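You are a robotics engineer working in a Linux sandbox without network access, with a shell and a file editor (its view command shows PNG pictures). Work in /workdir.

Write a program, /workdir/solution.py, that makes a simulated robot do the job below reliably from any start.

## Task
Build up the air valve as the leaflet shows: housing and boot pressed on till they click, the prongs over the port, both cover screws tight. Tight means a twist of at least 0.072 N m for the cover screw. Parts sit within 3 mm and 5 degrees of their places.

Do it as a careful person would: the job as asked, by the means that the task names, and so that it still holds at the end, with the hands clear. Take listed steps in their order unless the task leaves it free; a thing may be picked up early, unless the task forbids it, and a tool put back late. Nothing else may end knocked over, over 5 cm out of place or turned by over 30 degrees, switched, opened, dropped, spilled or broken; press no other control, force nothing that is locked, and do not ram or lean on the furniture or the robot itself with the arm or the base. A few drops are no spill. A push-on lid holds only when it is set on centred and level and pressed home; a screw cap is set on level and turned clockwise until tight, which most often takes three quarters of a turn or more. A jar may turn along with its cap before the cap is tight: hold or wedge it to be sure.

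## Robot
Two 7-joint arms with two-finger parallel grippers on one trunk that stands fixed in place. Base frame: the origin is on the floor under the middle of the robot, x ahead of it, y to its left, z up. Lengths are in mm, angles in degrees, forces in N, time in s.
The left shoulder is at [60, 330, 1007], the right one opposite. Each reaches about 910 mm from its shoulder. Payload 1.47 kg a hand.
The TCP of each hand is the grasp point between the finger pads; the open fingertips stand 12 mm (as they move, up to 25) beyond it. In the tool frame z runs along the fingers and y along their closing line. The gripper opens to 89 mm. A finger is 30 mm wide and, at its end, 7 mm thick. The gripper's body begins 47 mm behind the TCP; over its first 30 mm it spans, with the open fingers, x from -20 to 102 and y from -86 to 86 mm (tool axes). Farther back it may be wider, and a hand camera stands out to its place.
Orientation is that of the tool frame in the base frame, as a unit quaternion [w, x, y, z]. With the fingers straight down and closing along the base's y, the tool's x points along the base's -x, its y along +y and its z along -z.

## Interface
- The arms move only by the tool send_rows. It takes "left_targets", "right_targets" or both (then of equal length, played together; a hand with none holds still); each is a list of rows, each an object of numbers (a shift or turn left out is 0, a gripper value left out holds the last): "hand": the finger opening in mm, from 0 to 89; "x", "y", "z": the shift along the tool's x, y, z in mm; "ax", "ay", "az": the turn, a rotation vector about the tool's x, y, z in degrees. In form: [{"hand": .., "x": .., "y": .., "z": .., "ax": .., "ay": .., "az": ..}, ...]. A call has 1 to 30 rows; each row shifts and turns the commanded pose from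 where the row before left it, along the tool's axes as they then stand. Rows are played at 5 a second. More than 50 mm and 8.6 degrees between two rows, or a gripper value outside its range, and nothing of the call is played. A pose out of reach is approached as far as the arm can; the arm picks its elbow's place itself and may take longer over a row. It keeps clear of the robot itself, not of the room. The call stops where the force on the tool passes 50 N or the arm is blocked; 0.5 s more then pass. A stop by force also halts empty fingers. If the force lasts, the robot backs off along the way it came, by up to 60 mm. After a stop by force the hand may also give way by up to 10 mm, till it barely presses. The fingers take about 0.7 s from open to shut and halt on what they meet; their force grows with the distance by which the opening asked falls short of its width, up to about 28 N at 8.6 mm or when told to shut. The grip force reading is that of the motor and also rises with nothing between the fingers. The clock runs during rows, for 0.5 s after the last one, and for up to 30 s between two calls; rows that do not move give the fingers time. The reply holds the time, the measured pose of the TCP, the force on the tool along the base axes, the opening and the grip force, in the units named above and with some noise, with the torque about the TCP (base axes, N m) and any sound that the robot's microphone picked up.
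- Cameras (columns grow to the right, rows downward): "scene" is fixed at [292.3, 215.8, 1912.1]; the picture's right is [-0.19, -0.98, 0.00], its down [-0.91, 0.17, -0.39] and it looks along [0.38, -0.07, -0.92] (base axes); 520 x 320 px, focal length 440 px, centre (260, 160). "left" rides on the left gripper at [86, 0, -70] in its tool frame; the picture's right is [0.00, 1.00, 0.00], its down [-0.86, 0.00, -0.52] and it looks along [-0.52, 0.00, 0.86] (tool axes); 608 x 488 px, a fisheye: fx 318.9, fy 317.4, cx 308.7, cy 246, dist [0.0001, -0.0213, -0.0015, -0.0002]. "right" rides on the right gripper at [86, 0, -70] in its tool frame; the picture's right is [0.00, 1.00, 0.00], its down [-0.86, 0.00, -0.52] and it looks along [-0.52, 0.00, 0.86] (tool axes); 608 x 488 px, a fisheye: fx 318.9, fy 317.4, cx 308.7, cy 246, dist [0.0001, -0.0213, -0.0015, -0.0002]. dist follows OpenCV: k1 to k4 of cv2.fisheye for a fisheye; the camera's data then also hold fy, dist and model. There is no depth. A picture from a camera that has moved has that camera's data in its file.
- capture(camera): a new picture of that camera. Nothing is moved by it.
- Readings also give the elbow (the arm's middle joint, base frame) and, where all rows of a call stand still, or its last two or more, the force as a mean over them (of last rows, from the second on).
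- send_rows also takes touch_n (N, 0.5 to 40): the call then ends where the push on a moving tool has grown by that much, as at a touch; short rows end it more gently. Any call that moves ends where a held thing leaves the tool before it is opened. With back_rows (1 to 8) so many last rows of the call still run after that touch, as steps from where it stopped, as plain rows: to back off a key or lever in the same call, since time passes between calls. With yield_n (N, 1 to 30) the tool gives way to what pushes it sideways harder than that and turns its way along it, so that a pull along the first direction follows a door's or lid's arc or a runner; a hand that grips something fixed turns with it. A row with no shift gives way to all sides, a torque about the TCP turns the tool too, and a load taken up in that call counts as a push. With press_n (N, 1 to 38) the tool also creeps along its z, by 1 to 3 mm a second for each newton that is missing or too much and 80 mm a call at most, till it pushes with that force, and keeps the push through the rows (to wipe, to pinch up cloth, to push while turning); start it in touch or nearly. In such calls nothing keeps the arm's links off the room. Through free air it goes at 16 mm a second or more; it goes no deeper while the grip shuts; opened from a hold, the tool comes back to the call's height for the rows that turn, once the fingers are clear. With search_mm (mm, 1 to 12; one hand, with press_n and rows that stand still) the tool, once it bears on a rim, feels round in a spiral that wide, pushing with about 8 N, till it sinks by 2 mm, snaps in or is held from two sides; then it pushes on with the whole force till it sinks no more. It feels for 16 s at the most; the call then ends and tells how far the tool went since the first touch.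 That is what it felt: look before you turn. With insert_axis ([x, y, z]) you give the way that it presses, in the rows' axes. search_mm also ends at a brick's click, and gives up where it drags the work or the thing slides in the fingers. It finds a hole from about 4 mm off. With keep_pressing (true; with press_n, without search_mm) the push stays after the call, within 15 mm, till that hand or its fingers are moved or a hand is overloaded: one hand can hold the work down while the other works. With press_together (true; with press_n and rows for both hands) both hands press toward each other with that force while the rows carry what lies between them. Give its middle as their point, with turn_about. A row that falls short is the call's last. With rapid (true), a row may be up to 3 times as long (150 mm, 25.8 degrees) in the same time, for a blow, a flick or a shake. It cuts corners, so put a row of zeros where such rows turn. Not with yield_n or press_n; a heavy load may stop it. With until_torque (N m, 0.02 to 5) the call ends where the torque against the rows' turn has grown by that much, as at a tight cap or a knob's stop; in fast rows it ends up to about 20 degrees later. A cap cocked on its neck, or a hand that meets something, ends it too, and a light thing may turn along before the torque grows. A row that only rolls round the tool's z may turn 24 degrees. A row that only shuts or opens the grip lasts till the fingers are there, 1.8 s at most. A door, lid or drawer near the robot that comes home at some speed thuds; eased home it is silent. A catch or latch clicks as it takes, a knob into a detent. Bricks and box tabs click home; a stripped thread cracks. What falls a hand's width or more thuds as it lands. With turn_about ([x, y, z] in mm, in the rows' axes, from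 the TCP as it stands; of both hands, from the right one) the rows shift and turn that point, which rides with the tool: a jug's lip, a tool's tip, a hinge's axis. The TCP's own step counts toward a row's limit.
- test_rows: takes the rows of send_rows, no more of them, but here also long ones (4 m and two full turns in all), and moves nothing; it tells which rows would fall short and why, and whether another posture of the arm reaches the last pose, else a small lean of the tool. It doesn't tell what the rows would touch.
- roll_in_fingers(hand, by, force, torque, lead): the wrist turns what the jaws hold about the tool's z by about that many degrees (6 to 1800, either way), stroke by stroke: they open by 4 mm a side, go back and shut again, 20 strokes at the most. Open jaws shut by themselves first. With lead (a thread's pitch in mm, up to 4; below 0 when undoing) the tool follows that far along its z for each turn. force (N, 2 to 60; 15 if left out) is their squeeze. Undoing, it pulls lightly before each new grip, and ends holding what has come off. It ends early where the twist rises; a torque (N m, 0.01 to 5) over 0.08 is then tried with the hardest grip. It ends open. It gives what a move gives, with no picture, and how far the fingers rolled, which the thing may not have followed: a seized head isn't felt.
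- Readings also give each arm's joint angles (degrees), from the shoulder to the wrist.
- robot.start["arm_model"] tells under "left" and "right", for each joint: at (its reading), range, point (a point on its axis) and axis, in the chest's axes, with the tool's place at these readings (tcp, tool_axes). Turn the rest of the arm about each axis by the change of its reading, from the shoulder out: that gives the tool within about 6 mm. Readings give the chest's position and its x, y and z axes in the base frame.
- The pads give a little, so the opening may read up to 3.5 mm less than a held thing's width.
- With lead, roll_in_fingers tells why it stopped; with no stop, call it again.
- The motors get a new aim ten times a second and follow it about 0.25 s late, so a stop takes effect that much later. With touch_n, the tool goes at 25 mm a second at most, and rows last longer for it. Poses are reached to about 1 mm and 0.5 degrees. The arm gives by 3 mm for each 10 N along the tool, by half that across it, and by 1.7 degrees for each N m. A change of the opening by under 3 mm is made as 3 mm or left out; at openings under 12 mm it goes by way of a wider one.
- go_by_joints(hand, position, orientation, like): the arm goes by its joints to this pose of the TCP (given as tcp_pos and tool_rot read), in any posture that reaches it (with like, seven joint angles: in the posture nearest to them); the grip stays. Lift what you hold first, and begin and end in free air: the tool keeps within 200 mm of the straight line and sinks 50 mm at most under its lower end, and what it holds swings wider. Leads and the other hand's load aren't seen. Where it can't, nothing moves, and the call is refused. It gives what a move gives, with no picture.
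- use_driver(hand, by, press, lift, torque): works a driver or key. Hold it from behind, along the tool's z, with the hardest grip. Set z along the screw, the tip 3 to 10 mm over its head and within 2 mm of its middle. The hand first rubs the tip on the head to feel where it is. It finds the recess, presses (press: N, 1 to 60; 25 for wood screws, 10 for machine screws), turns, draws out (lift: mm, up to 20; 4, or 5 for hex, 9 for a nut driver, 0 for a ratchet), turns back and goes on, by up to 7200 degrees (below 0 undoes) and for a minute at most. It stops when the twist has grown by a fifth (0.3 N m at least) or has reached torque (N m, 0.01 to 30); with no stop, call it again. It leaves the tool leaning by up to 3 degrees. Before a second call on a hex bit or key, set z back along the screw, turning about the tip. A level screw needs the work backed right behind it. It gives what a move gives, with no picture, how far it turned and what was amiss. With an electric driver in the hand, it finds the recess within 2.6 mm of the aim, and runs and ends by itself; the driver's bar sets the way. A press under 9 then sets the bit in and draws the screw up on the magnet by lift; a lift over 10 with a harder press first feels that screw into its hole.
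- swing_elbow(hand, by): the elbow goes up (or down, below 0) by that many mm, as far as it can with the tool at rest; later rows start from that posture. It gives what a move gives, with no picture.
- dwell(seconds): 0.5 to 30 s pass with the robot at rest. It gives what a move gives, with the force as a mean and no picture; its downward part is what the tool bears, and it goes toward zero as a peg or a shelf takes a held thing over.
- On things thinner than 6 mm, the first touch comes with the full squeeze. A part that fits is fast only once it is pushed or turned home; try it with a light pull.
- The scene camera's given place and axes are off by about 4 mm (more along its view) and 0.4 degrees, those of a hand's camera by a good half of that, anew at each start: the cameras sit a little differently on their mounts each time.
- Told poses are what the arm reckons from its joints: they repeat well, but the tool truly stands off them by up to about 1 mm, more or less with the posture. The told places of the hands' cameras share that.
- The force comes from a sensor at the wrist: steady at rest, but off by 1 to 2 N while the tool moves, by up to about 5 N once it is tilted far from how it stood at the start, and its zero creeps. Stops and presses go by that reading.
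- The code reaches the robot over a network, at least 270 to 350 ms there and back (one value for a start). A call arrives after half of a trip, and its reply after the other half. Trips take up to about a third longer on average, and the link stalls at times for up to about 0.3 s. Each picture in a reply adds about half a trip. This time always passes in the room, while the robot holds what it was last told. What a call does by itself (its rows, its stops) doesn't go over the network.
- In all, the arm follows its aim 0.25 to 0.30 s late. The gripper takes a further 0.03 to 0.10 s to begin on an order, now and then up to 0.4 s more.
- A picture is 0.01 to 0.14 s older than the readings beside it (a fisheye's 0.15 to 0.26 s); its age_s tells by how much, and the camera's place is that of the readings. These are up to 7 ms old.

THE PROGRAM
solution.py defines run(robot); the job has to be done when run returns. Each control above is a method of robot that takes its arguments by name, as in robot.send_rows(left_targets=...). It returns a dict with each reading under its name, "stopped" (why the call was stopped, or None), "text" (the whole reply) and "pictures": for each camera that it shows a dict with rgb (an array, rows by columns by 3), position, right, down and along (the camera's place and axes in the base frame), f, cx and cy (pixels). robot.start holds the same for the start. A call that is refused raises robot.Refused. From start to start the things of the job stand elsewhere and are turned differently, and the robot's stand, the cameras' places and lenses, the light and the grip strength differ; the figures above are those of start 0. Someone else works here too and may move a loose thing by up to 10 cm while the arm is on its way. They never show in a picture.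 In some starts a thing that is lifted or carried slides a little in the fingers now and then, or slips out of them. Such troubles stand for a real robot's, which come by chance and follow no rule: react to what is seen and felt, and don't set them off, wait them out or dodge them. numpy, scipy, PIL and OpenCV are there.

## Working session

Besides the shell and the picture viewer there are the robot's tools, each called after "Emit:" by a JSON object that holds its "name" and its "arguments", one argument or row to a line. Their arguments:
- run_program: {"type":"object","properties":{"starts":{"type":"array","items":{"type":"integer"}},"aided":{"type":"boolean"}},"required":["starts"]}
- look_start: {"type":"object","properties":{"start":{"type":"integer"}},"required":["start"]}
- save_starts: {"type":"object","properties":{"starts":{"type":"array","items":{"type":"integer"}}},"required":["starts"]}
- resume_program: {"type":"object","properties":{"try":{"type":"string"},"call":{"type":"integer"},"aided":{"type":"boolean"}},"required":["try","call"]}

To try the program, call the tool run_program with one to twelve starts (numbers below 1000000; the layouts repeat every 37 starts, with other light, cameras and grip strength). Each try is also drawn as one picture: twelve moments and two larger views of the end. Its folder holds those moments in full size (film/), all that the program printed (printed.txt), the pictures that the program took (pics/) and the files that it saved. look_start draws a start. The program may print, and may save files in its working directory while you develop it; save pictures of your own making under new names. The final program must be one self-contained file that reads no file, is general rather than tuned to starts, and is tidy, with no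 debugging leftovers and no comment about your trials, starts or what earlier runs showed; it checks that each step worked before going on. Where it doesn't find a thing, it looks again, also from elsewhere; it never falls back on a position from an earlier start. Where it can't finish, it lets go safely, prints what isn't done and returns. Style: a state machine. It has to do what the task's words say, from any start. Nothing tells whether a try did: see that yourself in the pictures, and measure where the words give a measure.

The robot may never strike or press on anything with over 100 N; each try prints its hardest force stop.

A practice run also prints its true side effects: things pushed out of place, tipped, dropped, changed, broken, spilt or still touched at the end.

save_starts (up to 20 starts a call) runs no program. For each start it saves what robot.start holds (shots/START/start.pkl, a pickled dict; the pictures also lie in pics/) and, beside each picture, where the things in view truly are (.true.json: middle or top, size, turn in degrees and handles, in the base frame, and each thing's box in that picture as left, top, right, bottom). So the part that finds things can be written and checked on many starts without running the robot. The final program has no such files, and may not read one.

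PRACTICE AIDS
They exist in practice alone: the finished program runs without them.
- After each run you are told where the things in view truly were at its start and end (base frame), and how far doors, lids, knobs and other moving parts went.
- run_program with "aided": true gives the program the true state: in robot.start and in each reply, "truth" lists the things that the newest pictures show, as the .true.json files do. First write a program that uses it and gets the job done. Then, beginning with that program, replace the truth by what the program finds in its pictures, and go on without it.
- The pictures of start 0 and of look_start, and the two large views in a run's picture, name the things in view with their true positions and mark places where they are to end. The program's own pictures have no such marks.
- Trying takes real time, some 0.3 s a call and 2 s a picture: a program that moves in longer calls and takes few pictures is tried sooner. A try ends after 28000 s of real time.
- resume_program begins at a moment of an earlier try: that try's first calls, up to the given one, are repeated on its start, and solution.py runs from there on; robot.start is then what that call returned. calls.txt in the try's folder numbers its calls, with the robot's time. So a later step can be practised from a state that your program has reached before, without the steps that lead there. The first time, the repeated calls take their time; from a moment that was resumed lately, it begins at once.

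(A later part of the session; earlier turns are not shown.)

View /workdir/v/a.png

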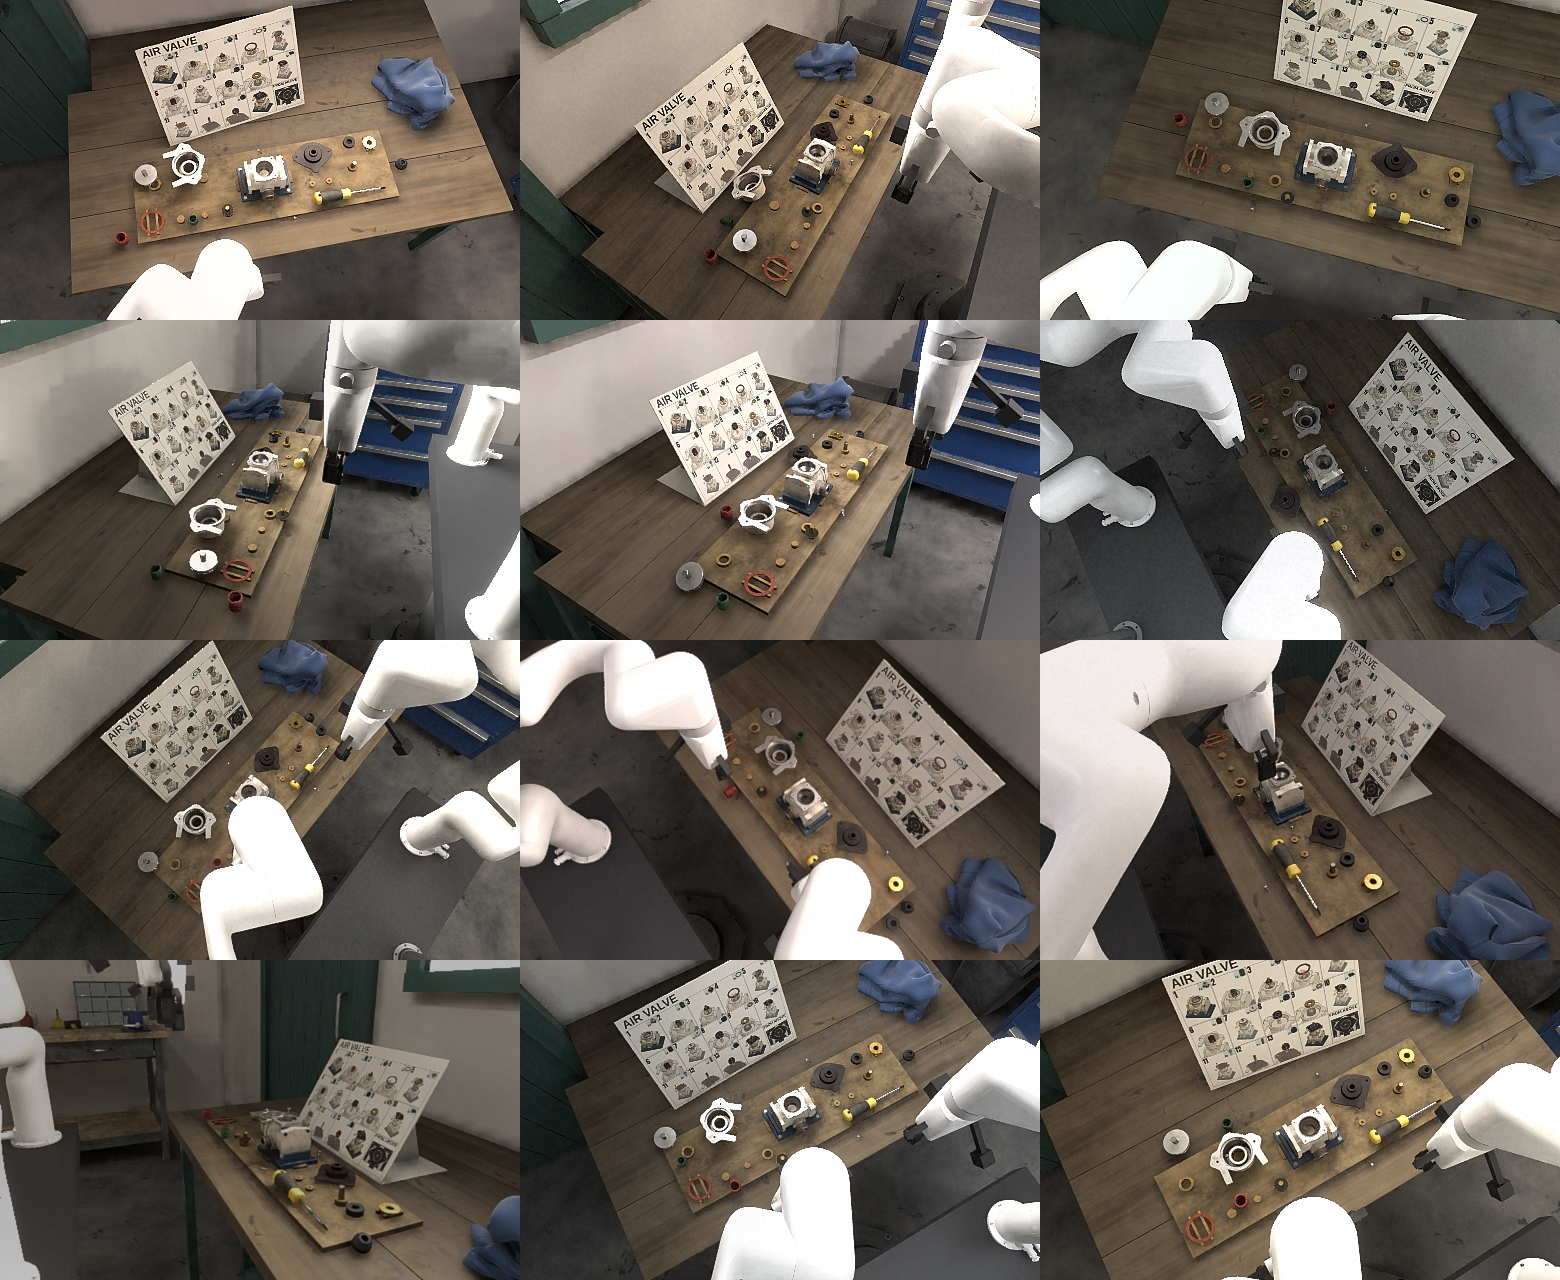

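View /workdir/v/b.png

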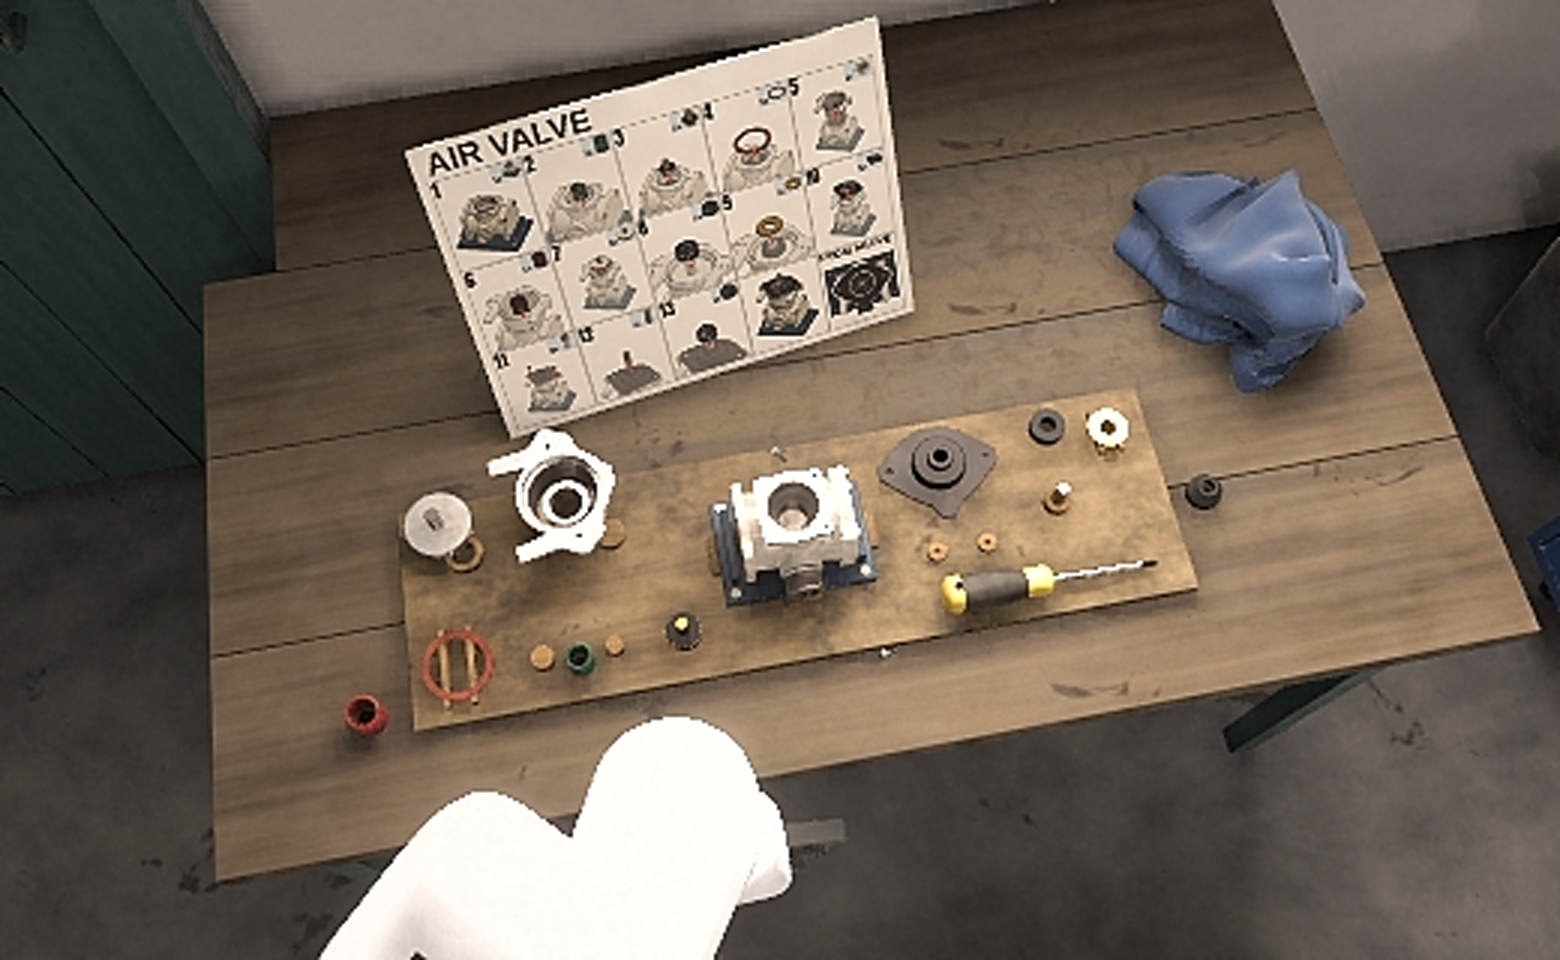

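```bash
cd /workdir; python3 - <<'E'
import json,glob,pickle
import numpy as np
T={}
for s in range(20):
    d={}
    for c in ['scene','left','right']:
        for t in json.load(open(f'shots/{s}/pics/000_{c}.true.json'))['things']:
            d[(t['name'],tuple(t['centre']))]=t
    T[s]=d
names=sorted({k[0] for d in T.values() for k in d})
for n in names:
    print(n)
    for s in T:
        for k,t in T[s].items():
            if k[0]==n: print('  ',s,t['centre'],t['size'],t['yaw'],t['tilt'],t['foot_top_z'],{a:b for a,b in t.items() if a not in('name','centre','size','yaw','tilt','foot_top_z','box')} or '')
for s in range(20):
    d=pickle.load(open(f'shots/{s}/start.pkl','rb'))
    print(s,d['chest position'],d['left_tcp_pos'],d['right_tcp_pos'],d['pictures']['scene']['position'],d['pictures']['left']['f'],d['pictures']['left']['cx'],d['pictures']['left']['dist'], d['arm_model']['left']['point'][0])
E
```

```text
cover screw
   0 [585.0, 62.0, 743.0] [9.0, 9.0, 18.0] -174.0 80 [736.0, 751.0] 
   1 [568.0, -7.0, 755.0] [9.0, 9.0, 18.0] 171.0 80 [748.0, 763.0] 
   2 [560.0, 276.0, 743.0] [9.0, 9.0, 18.0] -89.0 80 [736.0, 751.0] 
   4 [535.0, -15.0, 749.0] [9.0, 9.0, 18.0] 155.0 21 [739.0, 759.0] 
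   6 [407.0, -245.0, 743.0] [9.0, 9.0, 18.0] -112.0 80 [736.0, 751.0] 
   7 [465.0, -65.0, 743.0] [9.0, 9.0, 18.0] 130.0 80 [736.0, 751.0] 
   8 [404.0, -231.0, 743.0] [9.0, 9.0, 18.0] -140.0 80 [736.0, 751.0] 
   9 [567.0, -123.0, 755.0] [9.0, 9.0, 18.0] -87.0 80 [748.0, 763.0] 
   11 [476.0, -166.0, 743.0] [9.0, 9.0, 18.0] 137.0 80 [736.0, 751.0] 
   16 [519.0, -174.0, 743.0] [9.0, 9.0, 18.0] -155.0 80 [736.0, 751.0] 
   16 [505.0, -108.0, 743.0] [9.0, 9.0, 18.0] 63.0 80 [736.0, 751.0] 
cross screwdriver
   1 [570.0, -145.0, 767.0] [204.0, 34.0, 31.0] -90.0 0 [752.0, 783.0] {'handles': [[570.0, -89.0, 767.0]]}
   2 [620.0, -95.0, 767.0] [204.0, 34.0, 31.0] -90.0 0 [752.0, 783.0] {'handles': [[620.0, -38.0, 767.0]]}
   3 [570.0, -145.0, 767.0] [204.0, 34.0, 31.0] -90.0 0 [752.0, 783.0] {'handles': [[570.0, -89.0, 767.0]]}
   5 [520.0, -95.0, 767.0] [204.0, 34.0, 31.0] -90.0 0 [752.0, 783.0] {'handles': [[520.0, -38.0, 767.0]]}
   6 [470.0, -295.0, 767.0] [204.0, 34.0, 31.0] -90.0 0 [752.0, 783.0] {'handles': [[470.0, -238.0, 767.0]]}
   7 [520.0, -195.0, 767.0] [204.0, 34.0, 31.0] -90.0 0 [752.0, 783.0] {'handles': [[520.0, -138.0, 767.0]]}
   8 [470.0, -245.0, 767.0] [204.0, 34.0, 31.0] -90.0 0 [752.0, 783.0] {'handles': [[470.0, -188.0, 767.0]]}
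   9 [570.0, -295.0, 767.0] [204.0, 34.0, 31.0] -90.0 0 [752.0, 783.0] {'handles': [[570.0, -239.0, 767.0]]}
   10 [520.0, -195.0, 767.0] [204.0, 34.0, 31.0] -90.0 0 [752.0, 783.0] {'handles': [[520.0, -138.0, 767.0]]}
   11 [520.0, -295.0, 767.0] [204.0, 34.0, 31.0] -90.0 0 [752.0, 783.0] {'handles': [[520.0, -238.0, 767.0]]}
   12 [520.0, -195.0, 767.0] [204.0, 34.0, 31.0] -90.0 0 [752.0, 783.0] {'handles': [[520.0, -139.0, 767.0]]}
   13 [520.0, -245.0, 767.0] [204.0, 34.0, 31.0] -90.0 0 [752.0, 783.0] {'handles': [[520.0, -189.0, 767.0]]}
   16 [570.0, -295.0, 767.0] [204.0, 34.0, 31.0] -90.0 0 [752.0, 783.0] {'handles': [[570.0, -238.0, 767.0]]}
   17 [520.0, -245.0, 767.0] [204.0, 34.0, 31.0] -90.0 0 [752.0, 783.0] {'handles': [[520.0, -188.0, 767.0]]}
   18 [570.0, -195.0, 767.0] [204.0, 34.0, 31.0] -90.0 0 [752.0, 783.0] {'handles': [[570.0, -139.0, 767.0]]}
   19 [470.0, -295.0, 767.0] [204.0, 34.0, 31.0] -90.0 0 [752.0, 783.0] {'handles': [[470.0, -238.0, 767.0]]}
dust boot
   0 [682.0, -265.0, 750.0] [33.0, 33.0, 21.0] 76.0 0 [740.0, 761.0] 
   1 [638.0, -316.0, 750.0] [33.0, 33.0, 21.0] -102.0 0 [740.0, 761.0] 
   2 [692.0, -188.0, 762.0] [33.0, 33.0, 21.0] -90.0 0 [752.0, 773.0] 
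   3 [699.0, -189.0, 762.0] [33.0, 33.0, 21.0] -90.0 0 [752.0, 773.0] 
   4 [649.0, -399.0, 750.0] [33.0, 33.0, 21.0] 88.0 0 [740.0, 761.0] 
   5 [591.0, -241.0, 757.0] [33.0, 33.0, 21.0] 127.0 31 [736.0, 778.0] 
   6 [586.0, -443.0, 757.0] [33.0, 33.0, 21.0] 97.0 28 [739.0, 774.0] 
   7 [644.0, -352.0, 750.0] [33.0, 33.0, 21.0] 52.0 0 [740.0, 761.0] 
   8 [535.0, -398.0, 750.0] [33.0, 33.0, 21.0] 92.0 0 [740.0, 761.0] 
   9 [605.0, -446.0, 756.0] [33.0, 33.0, 21.0] -49.0 25 [737.0, 775.0] 
   10 [595.0, -369.0, 750.0] [33.0, 33.0, 21.0] 73.0 0 [740.0, 761.0] 
   11 [599.0, -405.0, 762.0] [33.0, 33.0, 21.0] 75.0 0 [752.0, 773.0] 
   12 [592.0, -288.0, 762.0] [33.0, 33.0, 21.0] -90.0 0 [752.0, 773.0] 
   13 [526.0, -400.0, 750.0] [33.0, 33.0, 21.0] -163.0 0 [740.0, 761.0] 
   14 [687.0, -274.0, 762.0] [33.0, 33.0, 21.0] -8.0 0 [752.0, 773.0] 
   15 [709.0, -264.0, 750.0] [33.0, 33.0, 21.0] -43.0 0 [740.0, 761.0] 
   16 [562.0, -442.0, 757.0] [33.0, 33.0, 21.0] -60.0 30 [737.0, 777.0] 
   17 [532.0, -407.0, 750.0] [33.0, 33.0, 21.0] 180.0 0 [740.0, 761.0] 
   18 [643.0, -317.0, 762.0] [33.0, 33.0, 21.0] -163.0 0 [752.0, 773.0] 
   19 [478.0, -440.0, 758.0] [33.0, 33.0, 21.0] 136.0 35 [736.0, 780.0] 
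fibre gasket
   0 [640.0, 445.0, 761.0] [64.0, 64.0, 2.0] -90.0 0 [760.0, 762.0] 
   1 [590.0, 395.0, 761.0] [64.0, 64.0, 2.0] -90.0 0 [760.0, 762.0] 
   2 [640.0, 445.0, 761.0] [64.0, 64.0, 2.0] -90.0 0 [760.0, 762.0] 
   3 [590.0, 395.0, 761.0] [64.0, 64.0, 2.0] -90.0 0 [760.0, 762.0] 
   4 [590.0, 295.0, 761.0] [64.0, 64.0, 2.0] -90.0 0 [760.0, 762.0] 
   5 [540.0, 445.0, 761.0] [64.0, 64.0, 2.0] -90.0 0 [760.0, 762.0] 
   6 [490.0, 245.0, 761.0] [64.0, 64.0, 2.0] -90.0 0 [760.0, 762.0] 
   7 [540.0, 345.0, 761.0] [64.0, 64.0, 2.0] -90.0 0 [760.0, 762.0] 
   8 [490.0, 295.0, 761.0] [64.0, 64.0, 2.0] -90.0 0 [760.0, 762.0] 
   9 [590.0, 245.0, 761.0] [64.0, 64.0, 2.0] -90.0 0 [760.0, 762.0] 
   10 [540.0, 345.0, 761.0] [64.0, 64.0, 2.0] -90.0 0 [760.0, 762.0] 
   11 [540.0, 245.0, 761.0] [64.0, 64.0, 2.0] -90.0 0 [760.0, 762.0] 
   12 [540.0, 345.0, 761.0] [64.0, 64.0, 2.0] -90.0 0 [760.0, 762.0] 
   13 [540.0, 295.0, 761.0] [64.0, 64.0, 2.0] -90.0 0 [760.0, 762.0] 
   14 [640.0, 395.0, 761.0] [64.0, 64.0, 2.0] -90.0 0 [760.0, 762.0] 
   15 [640.0, 445.0, 761.0] [64.0, 64.0, 2.0] -90.0 0 [760.0, 762.0] 
   16 [590.0, 245.0, 761.0] [64.0, 64.0, 2.0] -90.0 0 [760.0, 762.0] 
   17 [540.0, 295.0, 761.0] [64.0, 64.0, 2.0] -90.0 0 [760.0, 762.0] 
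   18 [590.0, 345.0, 761.0] [64.0, 64.0, 2.0] -90.0 0 [760.0, 762.0] 
   19 [490.0, 245.0, 761.0] [64.0, 64.0, 2.0] -90.0 0 [760.0, 762.0] 
inlet poppet
   0 [633.0, 242.0, 770.0] [33.0, 33.0, 37.0] -90.0 0 [752.0, 789.0] 
   1 [600.0, 222.0, 770.0] [33.0, 33.0, 37.0] -80.0 0 [752.0, 789.0] 
   2 [598.0, 201.0, 770.0] [33.0, 33.0, 37.0] 82.0 0 [752.0, 789.0] 
   3 [547.0, 194.0, 770.0] [33.0, 33.0, 37.0] 137.0 0 [752.0, 789.0] 
   4 [563.0, 109.0, 770.0] [33.0, 33.0, 37.0] 123.0 0 [752.0, 789.0] 
   5 [503.0, 258.0, 770.0] [33.0, 33.0, 37.0] -18.0 0 [752.0, 789.0] 
   6 [475.0, 77.0, 770.0] [33.0, 33.0, 37.0] 14.0 0 [752.0, 789.0] 
   7 [533.0, 142.0, 770.0] [33.0, 33.0, 37.0] -90.0 0 [752.0, 789.0] 
   8 [452.0, 25.0, 770.0] [33.0, 33.0, 37.0] -118.0 0 [752.0, 789.0] 
   9 [583.0, 42.0, 770.0] [33.0, 33.0, 37.0] -90.0 0 [752.0, 789.0] 
   10 [499.0, 115.0, 770.0] [33.0, 33.0, 37.0] -41.0 0 [752.0, 789.0] 
   11 [533.0, 42.0, 770.0] [33.0, 33.0, 37.0] -90.0 0 [752.0, 789.0] 
   12 [492.0, 124.0, 770.0] [33.0, 33.0, 37.0] -75.0 0 [752.0, 789.0] 
   13 [503.0, -45.0, 770.0] [33.0, 33.0, 37.0] -22.0 0 [752.0, 789.0] 
   14 [636.0, 222.0, 770.0] [33.0, 33.0, 37.0] 71.0 0 [752.0, 789.0] 
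   15 [633.0, 242.0, 770.0] [33.0, 33.0, 37.0] -90.0 0 [752.0, 789.0] 
   16 [548.0, -118.0, 770.0] [33.0, 33.0, 37.0] 118.0 0 [752.0, 789.0] 
   17 [533.0, 92.0, 770.0] [33.0, 33.0, 37.0] -90.0 0 [752.0, 789.0] 
   18 [564.0, 166.0, 770.0] [33.0, 33.0, 37.0] -18.0 0 [752.0, 789.0] 
   19 [454.0, -32.0, 770.0] [33.0, 33.0, 37.0] 85.0 0 [752.0, 789.0] 
inlet spring
   0 [623.0, 336.0, 767.0] [25.0, 25.0, 30.0] -25.0 0 [752.0, 782.0] 
   1 [776.0, 351.0, 752.0] [25.0, 25.0, 30.0] 92.0 90 [737.0, 767.0] 
   2 [609.0, 304.0, 767.0] [25.0, 25.0, 30.0] -112.0 0 [752.0, 782.0] 
   3 [758.0, 457.0, 755.0] [25.0, 25.0, 30.0] -7.0 0 [740.0, 770.0] 
   4 [631.0, 367.0, 755.0] [25.0, 25.0, 30.0] 0.0 0 [740.0, 770.0] 
   5 [505.0, 340.0, 767.0] [25.0, 25.0, 30.0] -15.0 0 [752.0, 782.0] 
   6 [535.0, 304.0, 755.0] [25.0, 25.0, 30.0] 79.0 0 [740.0, 770.0] 
   7 [740.0, 221.0, 755.0] [25.0, 25.0, 30.0] -141.0 0 [740.0, 770.0] 
   8 [478.0, 363.0, 755.0] [25.0, 25.0, 30.0] -7.0 0 [740.0, 770.0] 
   9 [550.0, 111.0, 767.0] [25.0, 25.0, 30.0] 28.0 0 [752.0, 782.0] 
   10 [626.0, 354.0, 767.0] [25.0, 25.0, 30.0] -73.0 0 [752.0, 782.0] 
   11 [726.0, 82.0, 755.0] [25.0, 25.0, 30.0] -71.0 0 [740.0, 770.0] 
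   12 [743.0, 286.0, 755.0] [25.0, 25.0, 30.0] 19.0 0 [740.0, 770.0] 
   13 [629.0, 364.0, 755.0] [25.0, 25.0, 30.0] -39.0 0 [740.0, 770.0] 
   14 [636.0, 460.0, 755.0] [25.0, 25.0, 30.0] 71.0 0 [740.0, 770.0] 
   15 [566.0, 230.0, 752.0] [25.0, 25.0, 30.0] 90.0 90 [736.0, 769.0] 
   16 [583.0, 312.0, 755.0] [25.0, 25.0, 30.0] 168.0 0 [740.0, 770.0] 
   17 [726.0, 106.0, 755.0] [25.0, 25.0, 30.0] -166.0 0 [740.0, 770.0] 
   18 [657.0, 413.0, 755.0] [25.0, 25.0, 30.0] -44.0 0 [740.0, 770.0] 
   19 [408.0, 153.0, 752.0] [25.0, 25.0, 30.0] 90.0 90 [735.0, 769.0] 
mounted air valve
   0 [693.0, 130.0, 802.0] [140.0, 114.0, 100.0] -90.0 0 [752.0, 852.0] 
   1 [643.0, 80.0, 802.0] [140.0, 114.0, 100.0] -90.0 0 [752.0, 852.0] 
   2 [693.0, 130.0, 802.0] [140.0, 114.0, 100.0] -90.0 0 [752.0, 852.0] 
   3 [643.0, 80.0, 802.0] [140.0, 114.0, 100.0] -90.0 0 [752.0, 852.0] 
   5 [593.0, 130.0, 802.0] [140.0, 114.0, 100.0] -90.0 0 [752.0, 852.0] 
   6 [543.0, -70.0, 802.0] [140.0, 114.0, 100.0] -90.0 0 [752.0, 852.0] 
   7 [593.0, 30.0, 802.0] [140.0, 114.0, 100.0] -90.0 0 [752.0, 852.0] 
   8 [543.0, -20.0, 802.0] [140.0, 114.0, 100.0] -90.0 0 [752.0, 852.0] 
   9 [643.0, -70.0, 802.0] [140.0, 114.0, 100.0] -90.0 0 [752.0, 852.0] 
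   10 [593.0, 30.0, 802.0] [140.0, 114.0, 100.0] -90.0 0 [752.0, 852.0] 
   11 [593.0, -70.0, 802.0] [140.0, 114.0, 100.0] -90.0 0 [752.0, 852.0] 
   12 [593.0, 30.0, 802.0] [140.0, 114.0, 100.0] -90.0 0 [752.0, 852.0] 
   13 [593.0, -20.0, 802.0] [140.0, 114.0, 100.0] -90.0 0 [752.0, 852.0] 
   14 [693.0, 80.0, 802.0] [140.0, 114.0, 100.0] -90.0 0 [752.0, 852.0] 
   16 [643.0, -70.0, 802.0] [140.0, 114.0, 100.0] -90.0 0 [752.0, 852.0] 
   17 [593.0, -20.0, 802.0] [140.0, 114.0, 100.0] -90.0 0 [752.0, 852.0] 
   18 [643.0, 30.0, 802.0] [140.0, 114.0, 100.0] -90.0 0 [752.0, 852.0] 
   19 [543.0, -70.0, 802.0] [140.0, 114.0, 100.0] -90.0 0 [752.0, 852.0] 
piston housing
   0 [768.0, 332.0, 780.0] [128.0, 104.0, 56.0] -169.0 0 [752.0, 808.0] 
   1 [768.0, 238.0, 775.0] [128.0, 104.0, 56.0] -88.0 23 [728.0, 822.0] 
   2 [737.0, 295.0, 780.0] [128.0, 104.0, 56.0] -90.0 0 [752.0, 808.0] 
   3 [703.0, 297.0, 780.0] [128.0, 104.0, 56.0] -90.0 0 [752.0, 808.0] 
   4 [687.0, 145.0, 780.0] [128.0, 104.0, 56.0] -90.0 0 [752.0, 808.0] 
   5 [637.0, 295.0, 780.0] [128.0, 104.0, 56.0] -90.0 0 [752.0, 808.0] 
   6 [627.0, 95.0, 780.0] [128.0, 104.0, 56.0] -142.0 0 [752.0, 808.0] 
   7 [637.0, 195.0, 780.0] [128.0, 104.0, 56.0] -90.0 0 [752.0, 808.0] 
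   8 [587.0, 145.0, 780.0] [128.0, 104.0, 56.0] -90.0 0 [752.0, 808.0] 
   9 [687.0, 95.0, 780.0] [128.0, 104.0, 56.0] -90.0 0 [752.0, 808.0] 
   10 [666.0, 215.0, 780.0] [128.0, 104.0, 56.0] -36.0 0 [752.0, 808.0] 
   11 [637.0, 95.0, 780.0] [128.0, 104.0, 56.0] -90.0 0 [752.0, 808.0] 
   12 [637.0, 195.0, 780.0] [128.0, 104.0, 56.0] -90.0 0 [752.0, 808.0] 
   13 [637.0, 145.0, 780.0] [128.0, 104.0, 56.0] -90.0 0 [752.0, 808.0] 
   14 [737.0, 245.0, 780.0] [128.0, 104.0, 56.0] -90.0 0 [752.0, 808.0] 
   15 [737.0, 295.0, 780.0] [128.0, 104.0, 56.0] -90.0 0 [752.0, 808.0] 
   16 [741.0, 126.0, 780.0] [128.0, 104.0, 56.0] 97.0 0 [752.0, 808.0] 
   17 [637.0, 145.0, 780.0] [128.0, 104.0, 56.0] -90.0 0 [752.0, 808.0] 
   18 [687.0, 195.0, 780.0] [128.0, 104.0, 56.0] -90.0 0 [752.0, 808.0] 
   19 [552.0, 97.0, 780.0] [128.0, 104.0, 56.0] -120.0 0 [752.0, 808.0] 
piston spring
   0 [610.0, 528.0, 758.0] [30.0, 30.0, 35.0] -177.0 0 [740.0, 775.0] 
   1 [748.0, 455.0, 758.0] [30.0, 30.0, 35.0] 43.0 0 [740.0, 775.0] 
   2 [728.0, 521.0, 758.0] [30.0, 30.0, 35.0] -11.0 0 [740.0, 775.0] 
   3 [563.0, 468.0, 758.0] [30.0, 30.0, 35.0] 25.0 0 [740.0, 775.0] 
   4 [785.0, 152.0, 758.0] [30.0, 30.0, 35.0] 137.0 0 [740.0, 775.0] 
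   5 [740.0, 302.0, 758.0] [30.0, 30.0, 35.0] -89.0 0 [740.0, 775.0] 
   6 [496.0, 144.0, 770.0] [30.0, 30.0, 35.0] 144.0 0 [752.0, 787.0] 
   7 [463.0, 204.0, 754.0] [30.0, 30.0, 35.0] -87.0 90 [736.0, 773.0] 
   8 [690.0, 308.0, 758.0] [30.0, 30.0, 35.0] -149.0 0 [740.0, 775.0] 
   9 [557.0, 323.0, 758.0] [30.0, 30.0, 35.0] -64.0 0 [740.0, 775.0] 
   10 [496.0, 259.0, 770.0] [30.0, 30.0, 35.0] 130.0 0 [752.0, 787.0] 
   11 [545.0, 138.0, 770.0] [30.0, 30.0, 35.0] 31.0 0 [752.0, 787.0] 
   12 [515.0, 221.0, 770.0] [30.0, 30.0, 35.0] -25.0 0 [752.0, 787.0] 
   13 [719.0, 325.0, 758.0] [30.0, 30.0, 35.0] 132.0 0 [740.0, 775.0] 
   14 [698.0, 463.0, 758.0] [30.0, 30.0, 35.0] -94.0 0 [740.0, 775.0] 
   15 [633.0, 513.0, 758.0] [30.0, 30.0, 35.0] 43.0 0 [740.0, 775.0] 
   16 [499.0, 29.0, 754.0] [30.0, 30.0, 35.0] 89.0 90 [733.0, 776.0] 
   17 [736.0, 274.0, 758.0] [30.0, 30.0, 35.0] -36.0 0 [740.0, 775.0] 
   18 [798.0, 307.0, 758.0] [30.0, 30.0, 35.0] -107.0 0 [740.0, 775.0] 
   19 [503.0, 319.0, 758.0] [30.0, 30.0, 35.0] 22.0 0 [740.0, 775.0] 
plunger
   0 [695.0, -122.0, 771.0] [12.0, 12.0, 38.0] -90.0 0 [752.0, 790.0] 
   1 [645.0, -172.0, 771.0] [12.0, 12.0, 38.0] -90.0 0 [752.0, 790.0] 
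   2 [695.0, -122.0, 771.0] [12.0, 12.0, 38.0] -90.0 0 [752.0, 790.0] 
   3 [645.0, -172.0, 771.0] [12.0, 12.0, 38.0] -90.0 0 [752.0, 790.0] 
   4 [645.0, -272.0, 771.0] [12.0, 12.0, 38.0] -90.0 0 [752.0, 790.0] 
   5 [595.0, -122.0, 771.0] [12.0, 12.0, 38.0] -90.0 0 [752.0, 790.0] 
   6 [545.0, -322.0, 771.0] [12.0, 12.0, 38.0] -90.0 0 [752.0, 790.0] 
   7 [595.0, -222.0, 771.0] [12.0, 12.0, 38.0] -90.0 0 [752.0, 790.0] 
   8 [545.0, -272.0, 771.0] [12.0, 12.0, 38.0] -90.0 0 [752.0, 790.0] 
   9 [645.0, -322.0, 771.0] [12.0, 12.0, 38.0] -90.0 0 [752.0, 790.0] 
   10 [595.0, -222.0, 771.0] [12.0, 12.0, 38.0] -90.0 0 [752.0, 790.0] 
   11 [595.0, -322.0, 771.0] [12.0, 12.0, 38.0] -90.0 0 [752.0, 790.0] 
   12 [595.0, -222.0, 771.0] [12.0, 12.0, 38.0] -90.0 0 [752.0, 790.0] 
   13 [595.0, -272.0, 771.0] [12.0, 12.0, 38.0] -90.0 0 [752.0, 790.0] 
   14 [695.0, -172.0, 771.0] [12.0, 12.0, 38.0] -90.0 0 [752.0, 790.0] 
   15 [695.0, -122.0, 771.0] [12.0, 12.0, 38.0] -90.0 0 [752.0, 790.0] 
   16 [645.0, -322.0, 771.0] [12.0, 12.0, 38.0] -90.0 0 [752.0, 790.0] 
   17 [595.0, -272.0, 771.0] [12.0, 12.0, 38.0] -90.0 0 [752.0, 790.0] 
   18 [645.0, -222.0, 771.0] [12.0, 12.0, 38.0] -90.0 0 [752.0, 790.0] 
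   19 [545.0, -322.0, 771.0] [12.0, 12.0, 38.0] -90.0 0 [752.0, 790.0] 
rubber buffer
   0 [770.0, -132.0, 759.0] [34.0, 34.0, 14.0] 149.0 0 [752.0, 766.0] 
   1 [707.0, -172.0, 759.0] [34.0, 34.0, 14.0] -90.0 0 [752.0, 766.0] 
   2 [656.0, -250.0, 747.0] [34.0, 34.0, 14.0] -38.0 0 [740.0, 754.0] 
   3 [629.0, -300.0, 747.0] [34.0, 34.0, 14.0] 42.0 0 [740.0, 754.0] 
   4 [707.0, -272.0, 759.0] [34.0, 34.0, 14.0] -90.0 0 [752.0, 766.0] 
   5 [646.0, -103.0, 759.0] [34.0, 34.0, 14.0] -166.0 0 [752.0, 766.0] 
   6 [524.0, -423.0, 759.0] [34.0, 34.0, 14.0] 7.0 0 [752.0, 766.0] 
   7 [585.0, -358.0, 747.0] [34.0, 34.0, 14.0] 163.0 0 [740.0, 754.0] 
   8 [593.0, -260.0, 759.0] [34.0, 34.0, 14.0] 77.0 0 [752.0, 766.0] 
   9 [649.0, -362.0, 759.0] [34.0, 34.0, 14.0] 9.0 0 [752.0, 766.0] 
   10 [657.0, -222.0, 759.0] [34.0, 34.0, 14.0] -90.0 0 [752.0, 766.0] 
   11 [657.0, -322.0, 759.0] [34.0, 34.0, 14.0] -90.0 0 [752.0, 766.0] 
   12 [638.0, -217.0, 759.0] [34.0, 34.0, 14.0] -11.0 0 [752.0, 766.0] 
   13 [623.0, -412.0, 747.0] [34.0, 34.0, 14.0] -76.0 0 [740.0, 754.0] 
   14 [757.0, -172.0, 759.0] [34.0, 34.0, 14.0] -90.0 0 [752.0, 766.0] 
   15 [757.0, -122.0, 759.0] [34.0, 34.0, 14.0] -90.0 0 [752.0, 766.0] 
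   16 [633.0, -401.0, 759.0] [34.0, 34.0, 14.0] 108.0 0 [752.0, 766.0] 
   17 [657.0, -272.0, 759.0] [34.0, 34.0, 14.0] -90.0 0 [752.0, 766.0] 
   18 [707.0, -222.0, 759.0] [34.0, 34.0, 14.0] -90.0 0 [752.0, 766.0] 
   19 [607.0, -322.0, 759.0] [34.0, 34.0, 14.0] -90.0 0 [752.0, 766.0] 
thrust ring
   0 [757.0, -188.0, 762.0] [38.0, 38.0, 5.0] -90.0 0 [760.0, 765.0] 
   1 [707.0, -238.0, 762.0] [38.0, 38.0, 5.0] -90.0 0 [760.0, 765.0] 
   2 [757.0, -188.0, 762.0] [38.0, 38.0, 5.0] -90.0 0 [760.0, 765.0] 
   3 [707.0, -238.0, 762.0] [38.0, 38.0, 5.0] -90.0 0 [760.0, 765.0] 
   4 [707.0, -338.0, 762.0] [38.0, 38.0, 5.0] -90.0 0 [760.0, 765.0] 
   5 [657.0, -188.0, 762.0] [38.0, 38.0, 5.0] -90.0 0 [760.0, 765.0] 
   6 [607.0, -388.0, 762.0] [38.0, 38.0, 5.0] -90.0 0 [760.0, 765.0] 
   7 [657.0, -288.0, 762.0] [38.0, 38.0, 5.0] -90.0 0 [760.0, 765.0] 
   8 [607.0, -338.0, 762.0] [38.0, 38.0, 5.0] -90.0 0 [760.0, 765.0] 
   9 [707.0, -388.0, 762.0] [38.0, 38.0, 5.0] -90.0 0 [760.0, 765.0] 
   10 [657.0, -288.0, 762.0] [38.0, 38.0, 5.0] -90.0 0 [760.0, 765.0] 
   11 [657.0, -388.0, 762.0] [38.0, 38.0, 5.0] -90.0 0 [760.0, 765.0] 
   12 [657.0, -288.0, 762.0] [38.0, 38.0, 5.0] -90.0 0 [760.0, 765.0] 
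   13 [657.0, -338.0, 762.0] [38.0, 38.0, 5.0] -90.0 0 [760.0, 765.0] 
   14 [757.0, -238.0, 762.0] [38.0, 38.0, 5.0] -90.0 0 [760.0, 765.0] 
   15 [757.0, -188.0, 762.0] [38.0, 38.0, 5.0] -90.0 0 [760.0, 765.0] 
   16 [707.0, -388.0, 762.0] [38.0, 38.0, 5.0] -90.0 0 [760.0, 765.0] 
   17 [657.0, -338.0, 762.0] [38.0, 38.0, 5.0] -90.0 0 [760.0, 765.0] 
   18 [707.0, -288.0, 762.0] [38.0, 38.0, 5.0] -90.0 0 [760.0, 765.0] 
   19 [607.0, -388.0, 762.0] [38.0, 38.0, 5.0] -90.0 0 [760.0, 765.0] 
top cover
   0 [743.0, -20.0, 767.0] [114.0, 89.0, 31.0] -90.0 0 [752.0, 783.0] 
   1 [692.0, -70.0, 767.0] [114.0, 89.0, 31.0] -90.0 0 [752.0, 783.0] 
   2 [761.0, -33.0, 767.0] [114.0, 89.0, 31.0] 93.0 0 [752.0, 783.0] 
   3 [693.0, -70.0, 767.0] [114.0, 89.0, 31.0] -90.0 0 [752.0, 783.0] 
   4 [743.0, -177.0, 767.0] [114.0, 89.0, 31.0] -78.0 0 [752.0, 783.0] 
   5 [454.0, 111.0, 760.0] [114.0, 89.0, 31.0] -101.0 12 [734.0, 787.0] 
   6 [593.0, -220.0, 767.0] [114.0, 89.0, 31.0] -90.0 0 [752.0, 783.0] 
   7 [643.0, -120.0, 767.0] [114.0, 89.0, 31.0] -90.0 0 [752.0, 783.0] 
   8 [593.0, -170.0, 767.0] [114.0, 89.0, 31.0] -90.0 0 [752.0, 783.0] 
   9 [693.0, -220.0, 767.0] [114.0, 89.0, 31.0] -90.0 0 [752.0, 783.0] 
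   10 [643.0, -120.0, 767.0] [114.0, 89.0, 31.0] -90.0 0 [752.0, 783.0] 
   11 [643.0, -220.0, 767.0] [114.0, 89.0, 31.0] -90.0 0 [752.0, 783.0] 
   12 [643.0, -120.0, 767.0] [114.0, 89.0, 31.0] -90.0 0 [752.0, 783.0] 
   13 [642.0, -170.0, 767.0] [114.0, 89.0, 31.0] -90.0 0 [752.0, 783.0] 
   14 [743.0, -70.0, 767.0] [114.0, 89.0, 31.0] -90.0 0 [752.0, 783.0] 
   15 [743.0, -20.0, 767.0] [114.0, 89.0, 31.0] -90.0 0 [752.0, 783.0] 
   16 [729.0, -262.0, 767.0] [114.0, 89.0, 31.0] 167.0 0 [752.0, 783.0] 
   17 [643.0, -170.0, 767.0] [114.0, 89.0, 31.0] -90.0 0 [752.0, 783.0] 
   18 [693.0, -120.0, 767.0] [114.0, 89.0, 31.0] -90.0 0 [752.0, 783.0] 
   19 [592.0, -220.0, 767.0] [114.0, 89.0, 31.0] -90.0 0 [752.0, 783.0] 
valve board
   0 [695.0, 130.0, 752.0] [720.0, 210.0, 24.0] -90.0 0 [740.0, 764.0] 
   1 [645.0, 80.0, 752.0] [720.0, 210.0, 24.0] -90.0 0 [740.0, 764.0] 
   2 [695.0, 130.0, 752.0] [720.0, 210.0, 24.0] -90.0 0 [740.0, 764.0] 
   3 [645.0, 80.0, 752.0] [720.0, 210.0, 24.0] -90.0 0 [740.0, 764.0] 
   5 [595.0, 130.0, 752.0] [720.0, 210.0, 24.0] -90.0 0 [740.0, 764.0] 
   6 [545.0, -70.0, 752.0] [720.0, 210.0, 24.0] -90.0 0 [740.0, 764.0] 
   7 [595.0, 30.0, 752.0] [720.0, 210.0, 24.0] -90.0 0 [740.0, 764.0] 
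   8 [545.0, -20.0, 752.0] [720.0, 210.0, 24.0] -90.0 0 [740.0, 764.0] 
   9 [645.0, -70.0, 752.0] [720.0, 210.0, 24.0] -90.0 0 [740.0, 764.0] 
   10 [595.0, 30.0, 752.0] [720.0, 210.0, 24.0] -90.0 0 [740.0, 764.0] 
   11 [595.0, -70.0, 752.0] [720.0, 210.0, 24.0] -90.0 0 [740.0, 764.0] 
   12 [595.0, 30.0, 752.0] [720.0, 210.0, 24.0] -90.0 0 [740.0, 764.0] 
   13 [595.0, -20.0, 752.0] [720.0, 210.0, 24.0] -90.0 0 [740.0, 764.0] 
   16 [645.0, -70.0, 752.0] [720.0, 210.0, 24.0] -90.0 0 [740.0, 764.0] 
   17 [595.0, -20.0, 752.0] [720.0, 210.0, 24.0] -90.0 0 [740.0, 764.0] 
   18 [645.0, 30.0, 752.0] [720.0, 210.0, 24.0] -90.0 0 [740.0, 764.0] 
   19 [545.0, -70.0, 752.0] [720.0, 210.0, 24.0] -90.0 0 [740.0, 764.0] 
valve piston
   0 [772.0, 448.0, 775.0] [61.0, 61.0, 46.0] 74.0 0 [752.0, 798.0] 
   1 [695.0, 380.0, 775.0] [61.0, 61.0, 46.0] -90.0 0 [752.0, 798.0] 
   2 [789.0, 438.0, 775.0] [61.0, 61.0, 46.0] 38.0 0 [752.0, 798.0] 
   3 [666.0, 406.0, 775.0] [61.0, 61.0, 46.0] -178.0 0 [752.0, 798.0] 
   4 [727.0, 359.0, 765.0] [61.0, 61.0, 46.0] -125.0 27 [725.0, 804.0] 
   5 [715.0, 471.0, 763.0] [61.0, 61.0, 46.0] 82.0 0 [740.0, 786.0] 
   6 [663.0, 277.0, 763.0] [61.0, 61.0, 46.0] 171.0 0 [740.0, 786.0] 
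   7 [712.0, 329.0, 763.0] [61.0, 61.0, 46.0] -19.0 0 [740.0, 786.0] 
   8 [576.0, 370.0, 763.0] [61.0, 61.0, 46.0] -102.0 0 [740.0, 786.0] 
   9 [797.0, 215.0, 763.0] [61.0, 61.0, 46.0] 69.0 0 [740.0, 786.0] 
   10 [711.0, 368.0, 763.0] [61.0, 61.0, 46.0] 34.0 0 [740.0, 786.0] 
   11 [746.0, 207.0, 763.0] [61.0, 61.0, 46.0] 102.0 0 [740.0, 786.0] 
   12 [715.0, 385.0, 763.0] [61.0, 61.0, 46.0] -118.0 0 [740.0, 786.0] 
   13 [509.0, 181.0, 775.0] [61.0, 61.0, 46.0] 111.0 0 [752.0, 798.0] 
   14 [784.0, 434.0, 775.0] [61.0, 61.0, 46.0] 89.0 0 [752.0, 798.0] 
   15 [738.0, 456.0, 775.0] [61.0, 61.0, 46.0] 37.0 0 [752.0, 798.0] 
   16 [781.0, 258.0, 763.0] [61.0, 61.0, 46.0] -169.0 0 [740.0, 786.0] 
   17 [495.0, 177.0, 775.0] [61.0, 61.0, 46.0] -113.0 0 [752.0, 798.0] 
   18 [754.0, 402.0, 763.0] [61.0, 61.0, 46.0] 151.0 0 [740.0, 786.0] 
   19 [647.0, 311.0, 763.0] [61.0, 61.0, 46.0] -139.0 0 [740.0, 786.0] 
0 [0.1, 0.1, 1007.0] [390.9, 247.5, 1050.7] [402.6, -537.5, 1067.1] [ 292.3  215.8 1912.1] 318.9 308.7 [ 0.0001 -0.0213 -0.0015 -0.0002] [60.0, 330.0, 0.0]
1 [-0.1, 0.1, 1006.9] [403.3, 225.7, 1069.3] [438.1, -150.5, 1065.4] [ 412.   668.4 1581.5] 318.9 308.7 [ 0.0001 -0.0213 -0.0015 -0.0002] [60.0, 330.0, 0.0]
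2 [0.1, 0.1, 1006.9] [392.1, 245.8, 1050.3] [384.1, -74.9, 1056.4] [ 420.8  118.3 1818. ] 318.9 308.7 [ 0.0001 -0.0213 -0.0015 -0.0002] [60.0, 330.0, 0.0]
3 [0.1, -0.1, 1007.0] [418.2, 317.9, 1035.5] [445.0, -126.1, 1048.7] [ 366.2  862.5 1382.7] 318.9 308.7 [ 0.0001 -0.0213 -0.0015 -0.0002] [60.0, 330.0, 0.0]
4 [-0.1, 0.1, 1007.0] [354.5, 165.7, 1117.0] [346.9, -609.7, 1113.7] [ 275.3  743.9 1458. ] 318.9 308.7 [ 0.0001 -0.0213 -0.0015 -0.0002] [60.0, 330.0, 0.0]
5 [-0.0, 0.0, 1007.0] [402.6, 228.2, 1063.1] [378.4, -100.2, 1071.1] [ 369.4 -131.6 1785.8] 318.9 308.7 [ 0.0001 -0.0213 -0.0015 -0.0002] [60.0, 330.0, 0.0]
6 [-0.0, -0.1, 1007.2] [382.3, 85.7, 1124.9] [385.4, -255.9, 1106.9] [ 326.7  156.7 1789.2] 318.9 308.7 [ 0.0001 -0.0213 -0.0015 -0.0002] [60.0, 330.0, 0.0]
7 [-0.0, -0.0, 1006.9] [432.7, 163.8, 1068.0] [411.8, -210.9, 1076.8] [ 328.4 -217.3 1787.5] 318.9 308.7 [ 0.0001 -0.0213 -0.0015 -0.0002] [60.0, 330.0, 0.0]
8 [-0.1, 0.2, 1006.8] [342.6, 190.5, 1129.7] [431.7, -165.0, 1064.1] [ 236.3 -669.4 1525.1] 318.9 308.7 [ 0.0001 -0.0213 -0.0015 -0.0002] [60.0, 330.0, 0.0]
9 [-0.0, 0.1, 1007.0] [435.5, 156.4, 1063.3] [352.3, -171.1, 1106.8] [ 238.6 -899.4 1148.8] 318.9 308.7 [ 0.0001 -0.0213 -0.0015 -0.0002] [60.0, 330.0, 0.0]
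10 [0.1, -0.1, 1007.0] [359.4, 155.5, 1114.5] [367.3, -135.9, 1088.2] [ 332.6  214.5 1800.7] 318.9 308.7 [ 0.0001 -0.0213 -0.0015 -0.0002] [60.0, 330.0, 0.0]
11 [0.1, -0.1, 1006.9] [386.6, 62.8, 1108.9] [406.0, -222.4, 1032.9] [ 386.8   73.3 1759.1] 318.9 308.7 [ 0.0001 -0.0213 -0.0015 -0.0002] [60.0, 330.0, 0.0]
12 [0.1, 0.1, 1007.2] [360.3, 152.5, 1099.4] [364.3, -143.3, 1117.2] [ 360.9   44.2 1808.2] 318.9 308.7 [ 0.0001 -0.0213 -0.0015 -0.0002] [60.0, 330.0, 0.0]
13 [-0.0, 0.0, 1007.1] [403.6, 226.3, 1083.2] [375.9, -109.7, 1127.6] [ 357.4   71.9 1816.6] 318.9 308.7 [ 0.0001 -0.0213 -0.0015 -0.0002] [60.0, 330.0, 0.0]
14 [-0.0, -0.1, 1007.1] [391.5, 246.9, 1058.2] [395.6, -548.5, 1070.1] [ 417.    60.8 1945.6] 318.9 308.7 [ 0.0001 -0.0213 -0.0015 -0.0002] [60.0, 330.0, 0.0]
15 [0.1, -0.1, 1006.9] [301.2, 650.3, 1031.1] [395.5, -548.7, 1056.3] [ 267.1  880.5 1621.5] 318.9 308.7 [ 0.0001 -0.0213 -0.0015 -0.0002] [60.0, 330.0, 0.0]
16 [0.0, -0.2, 1007.1] [453.4, 92.8, 1027.3] [338.5, -196.7, 1131.9] [ 431.4 -112.2 1816.1] 318.9 308.7 [ 0.0001 -0.0213 -0.0015 -0.0002] [60.0, 330.0, 0.0]
17 [-0.1, -0.1, 1007.0] [380.0, 92.3, 1072.9] [405.4, -223.8, 1104.1] [ 389.8  126.8 1775.4] 318.9 308.7 [ 0.0001 -0.0213 -0.0015 -0.0002] [60.0, 330.0, 0.0]
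18 [-0.1, -0.2, 1007.0] [329.7, 626.4, 1096.5] [449.1, -111.0, 1030.6] [ 310.1   14.2 1912.3] 318.9 308.7 [ 0.0001 -0.0213 -0.0015 -0.0002] [60.0, 330.0, 0.0]
19 [0.1, -0.1, 1007.0] [379.8, 95.1, 1069.3] [350.5, -175.3, 1118.1] [ 239.7 -766.  1463.7] 318.9 308.7 [ 0.0001 -0.0213 -0.0015 -0.0002] [60.0, 330.0, 0.0]
```

Emit:
{"name": "save_starts", "arguments": {
  "starts": [20,21,22,23,24,25,26,27,28,29,30,31,32,33,34,35,36,37,38,39]
}}

```text
shots/20: start.pkl, pics/000_scene.true.json, pics/000_right.true.json, pics/000_left.true.json
shots/21: start.pkl, pics/000_scene.true.json, pics/000_right.true.json, pics/000_left.true.json
shots/22: start.pkl, pics/000_scene.true.json, pics/000_right.true.json, pics/000_left.true.json
shots/23: start.pkl, pics/000_scene.true.json, pics/000_right.true.json, pics/000_left.true.json
shots/24: start.pkl, pics/000_scene.true.json, pics/000_right.true.json, pics/000_left.true.json
shots/25: start.pkl, pics/000_scene.true.json, pics/000_right.true.json, pics/000_left.true.json
shots/26: start.pkl, pics/000_scene.true.json, pics/000_right.true.json, pics/000_left.true.json
shots/27: start.pkl, pics/000_scene.true.json, pics/000_right.true.json, pics/000_left.true.json
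shots/28: start.pkl, pics/000_scene.true.json, pics/000_right.true.json, pics/000_left.true.json
shots/29: start.pkl, pics/000_scene.true.json, pics/000_right.true.json, pics/000_left.true.json
shots/30: start.pkl, pics/000_scene.true.json, pics/000_right.true.json, pics/000_left.true.json
shots/31: start.pkl, pics/000_scene.true.json, pics/000_right.true.json, pics/000_left.true.json
shots/32: start.pkl, pics/000_scene.true.json, pics/000_right.true.json, pics/000_left.true.json
shots/33: start.pkl, pics/000_scene.true.json, pics/000_right.true.json, pics/000_left.true.json
shots/34: start.pkl, pics/000_scene.true.json, pics/000_right.true.json, pics/000_left.true.json
shots/35: start.pkl, pics/000_scene.true.json, pics/000_right.true.json, pics/000_left.true.json
shots/36: start.pkl, pics/000_scene.true.json, pics/000_right.true.json, pics/000_left.true.json
shots/37: start.pkl, pics/000_scene.true.json, pics/000_right.true.json, pics/000_left.true.json
shots/38: start.pkl, pics/000_scene.true.json, pics/000_right.true.json, pics/000_left.true.json
shots/39: start.pkl, pics/000_scene.true.json, pics/000_right.true.json, pics/000_left.true.json
```

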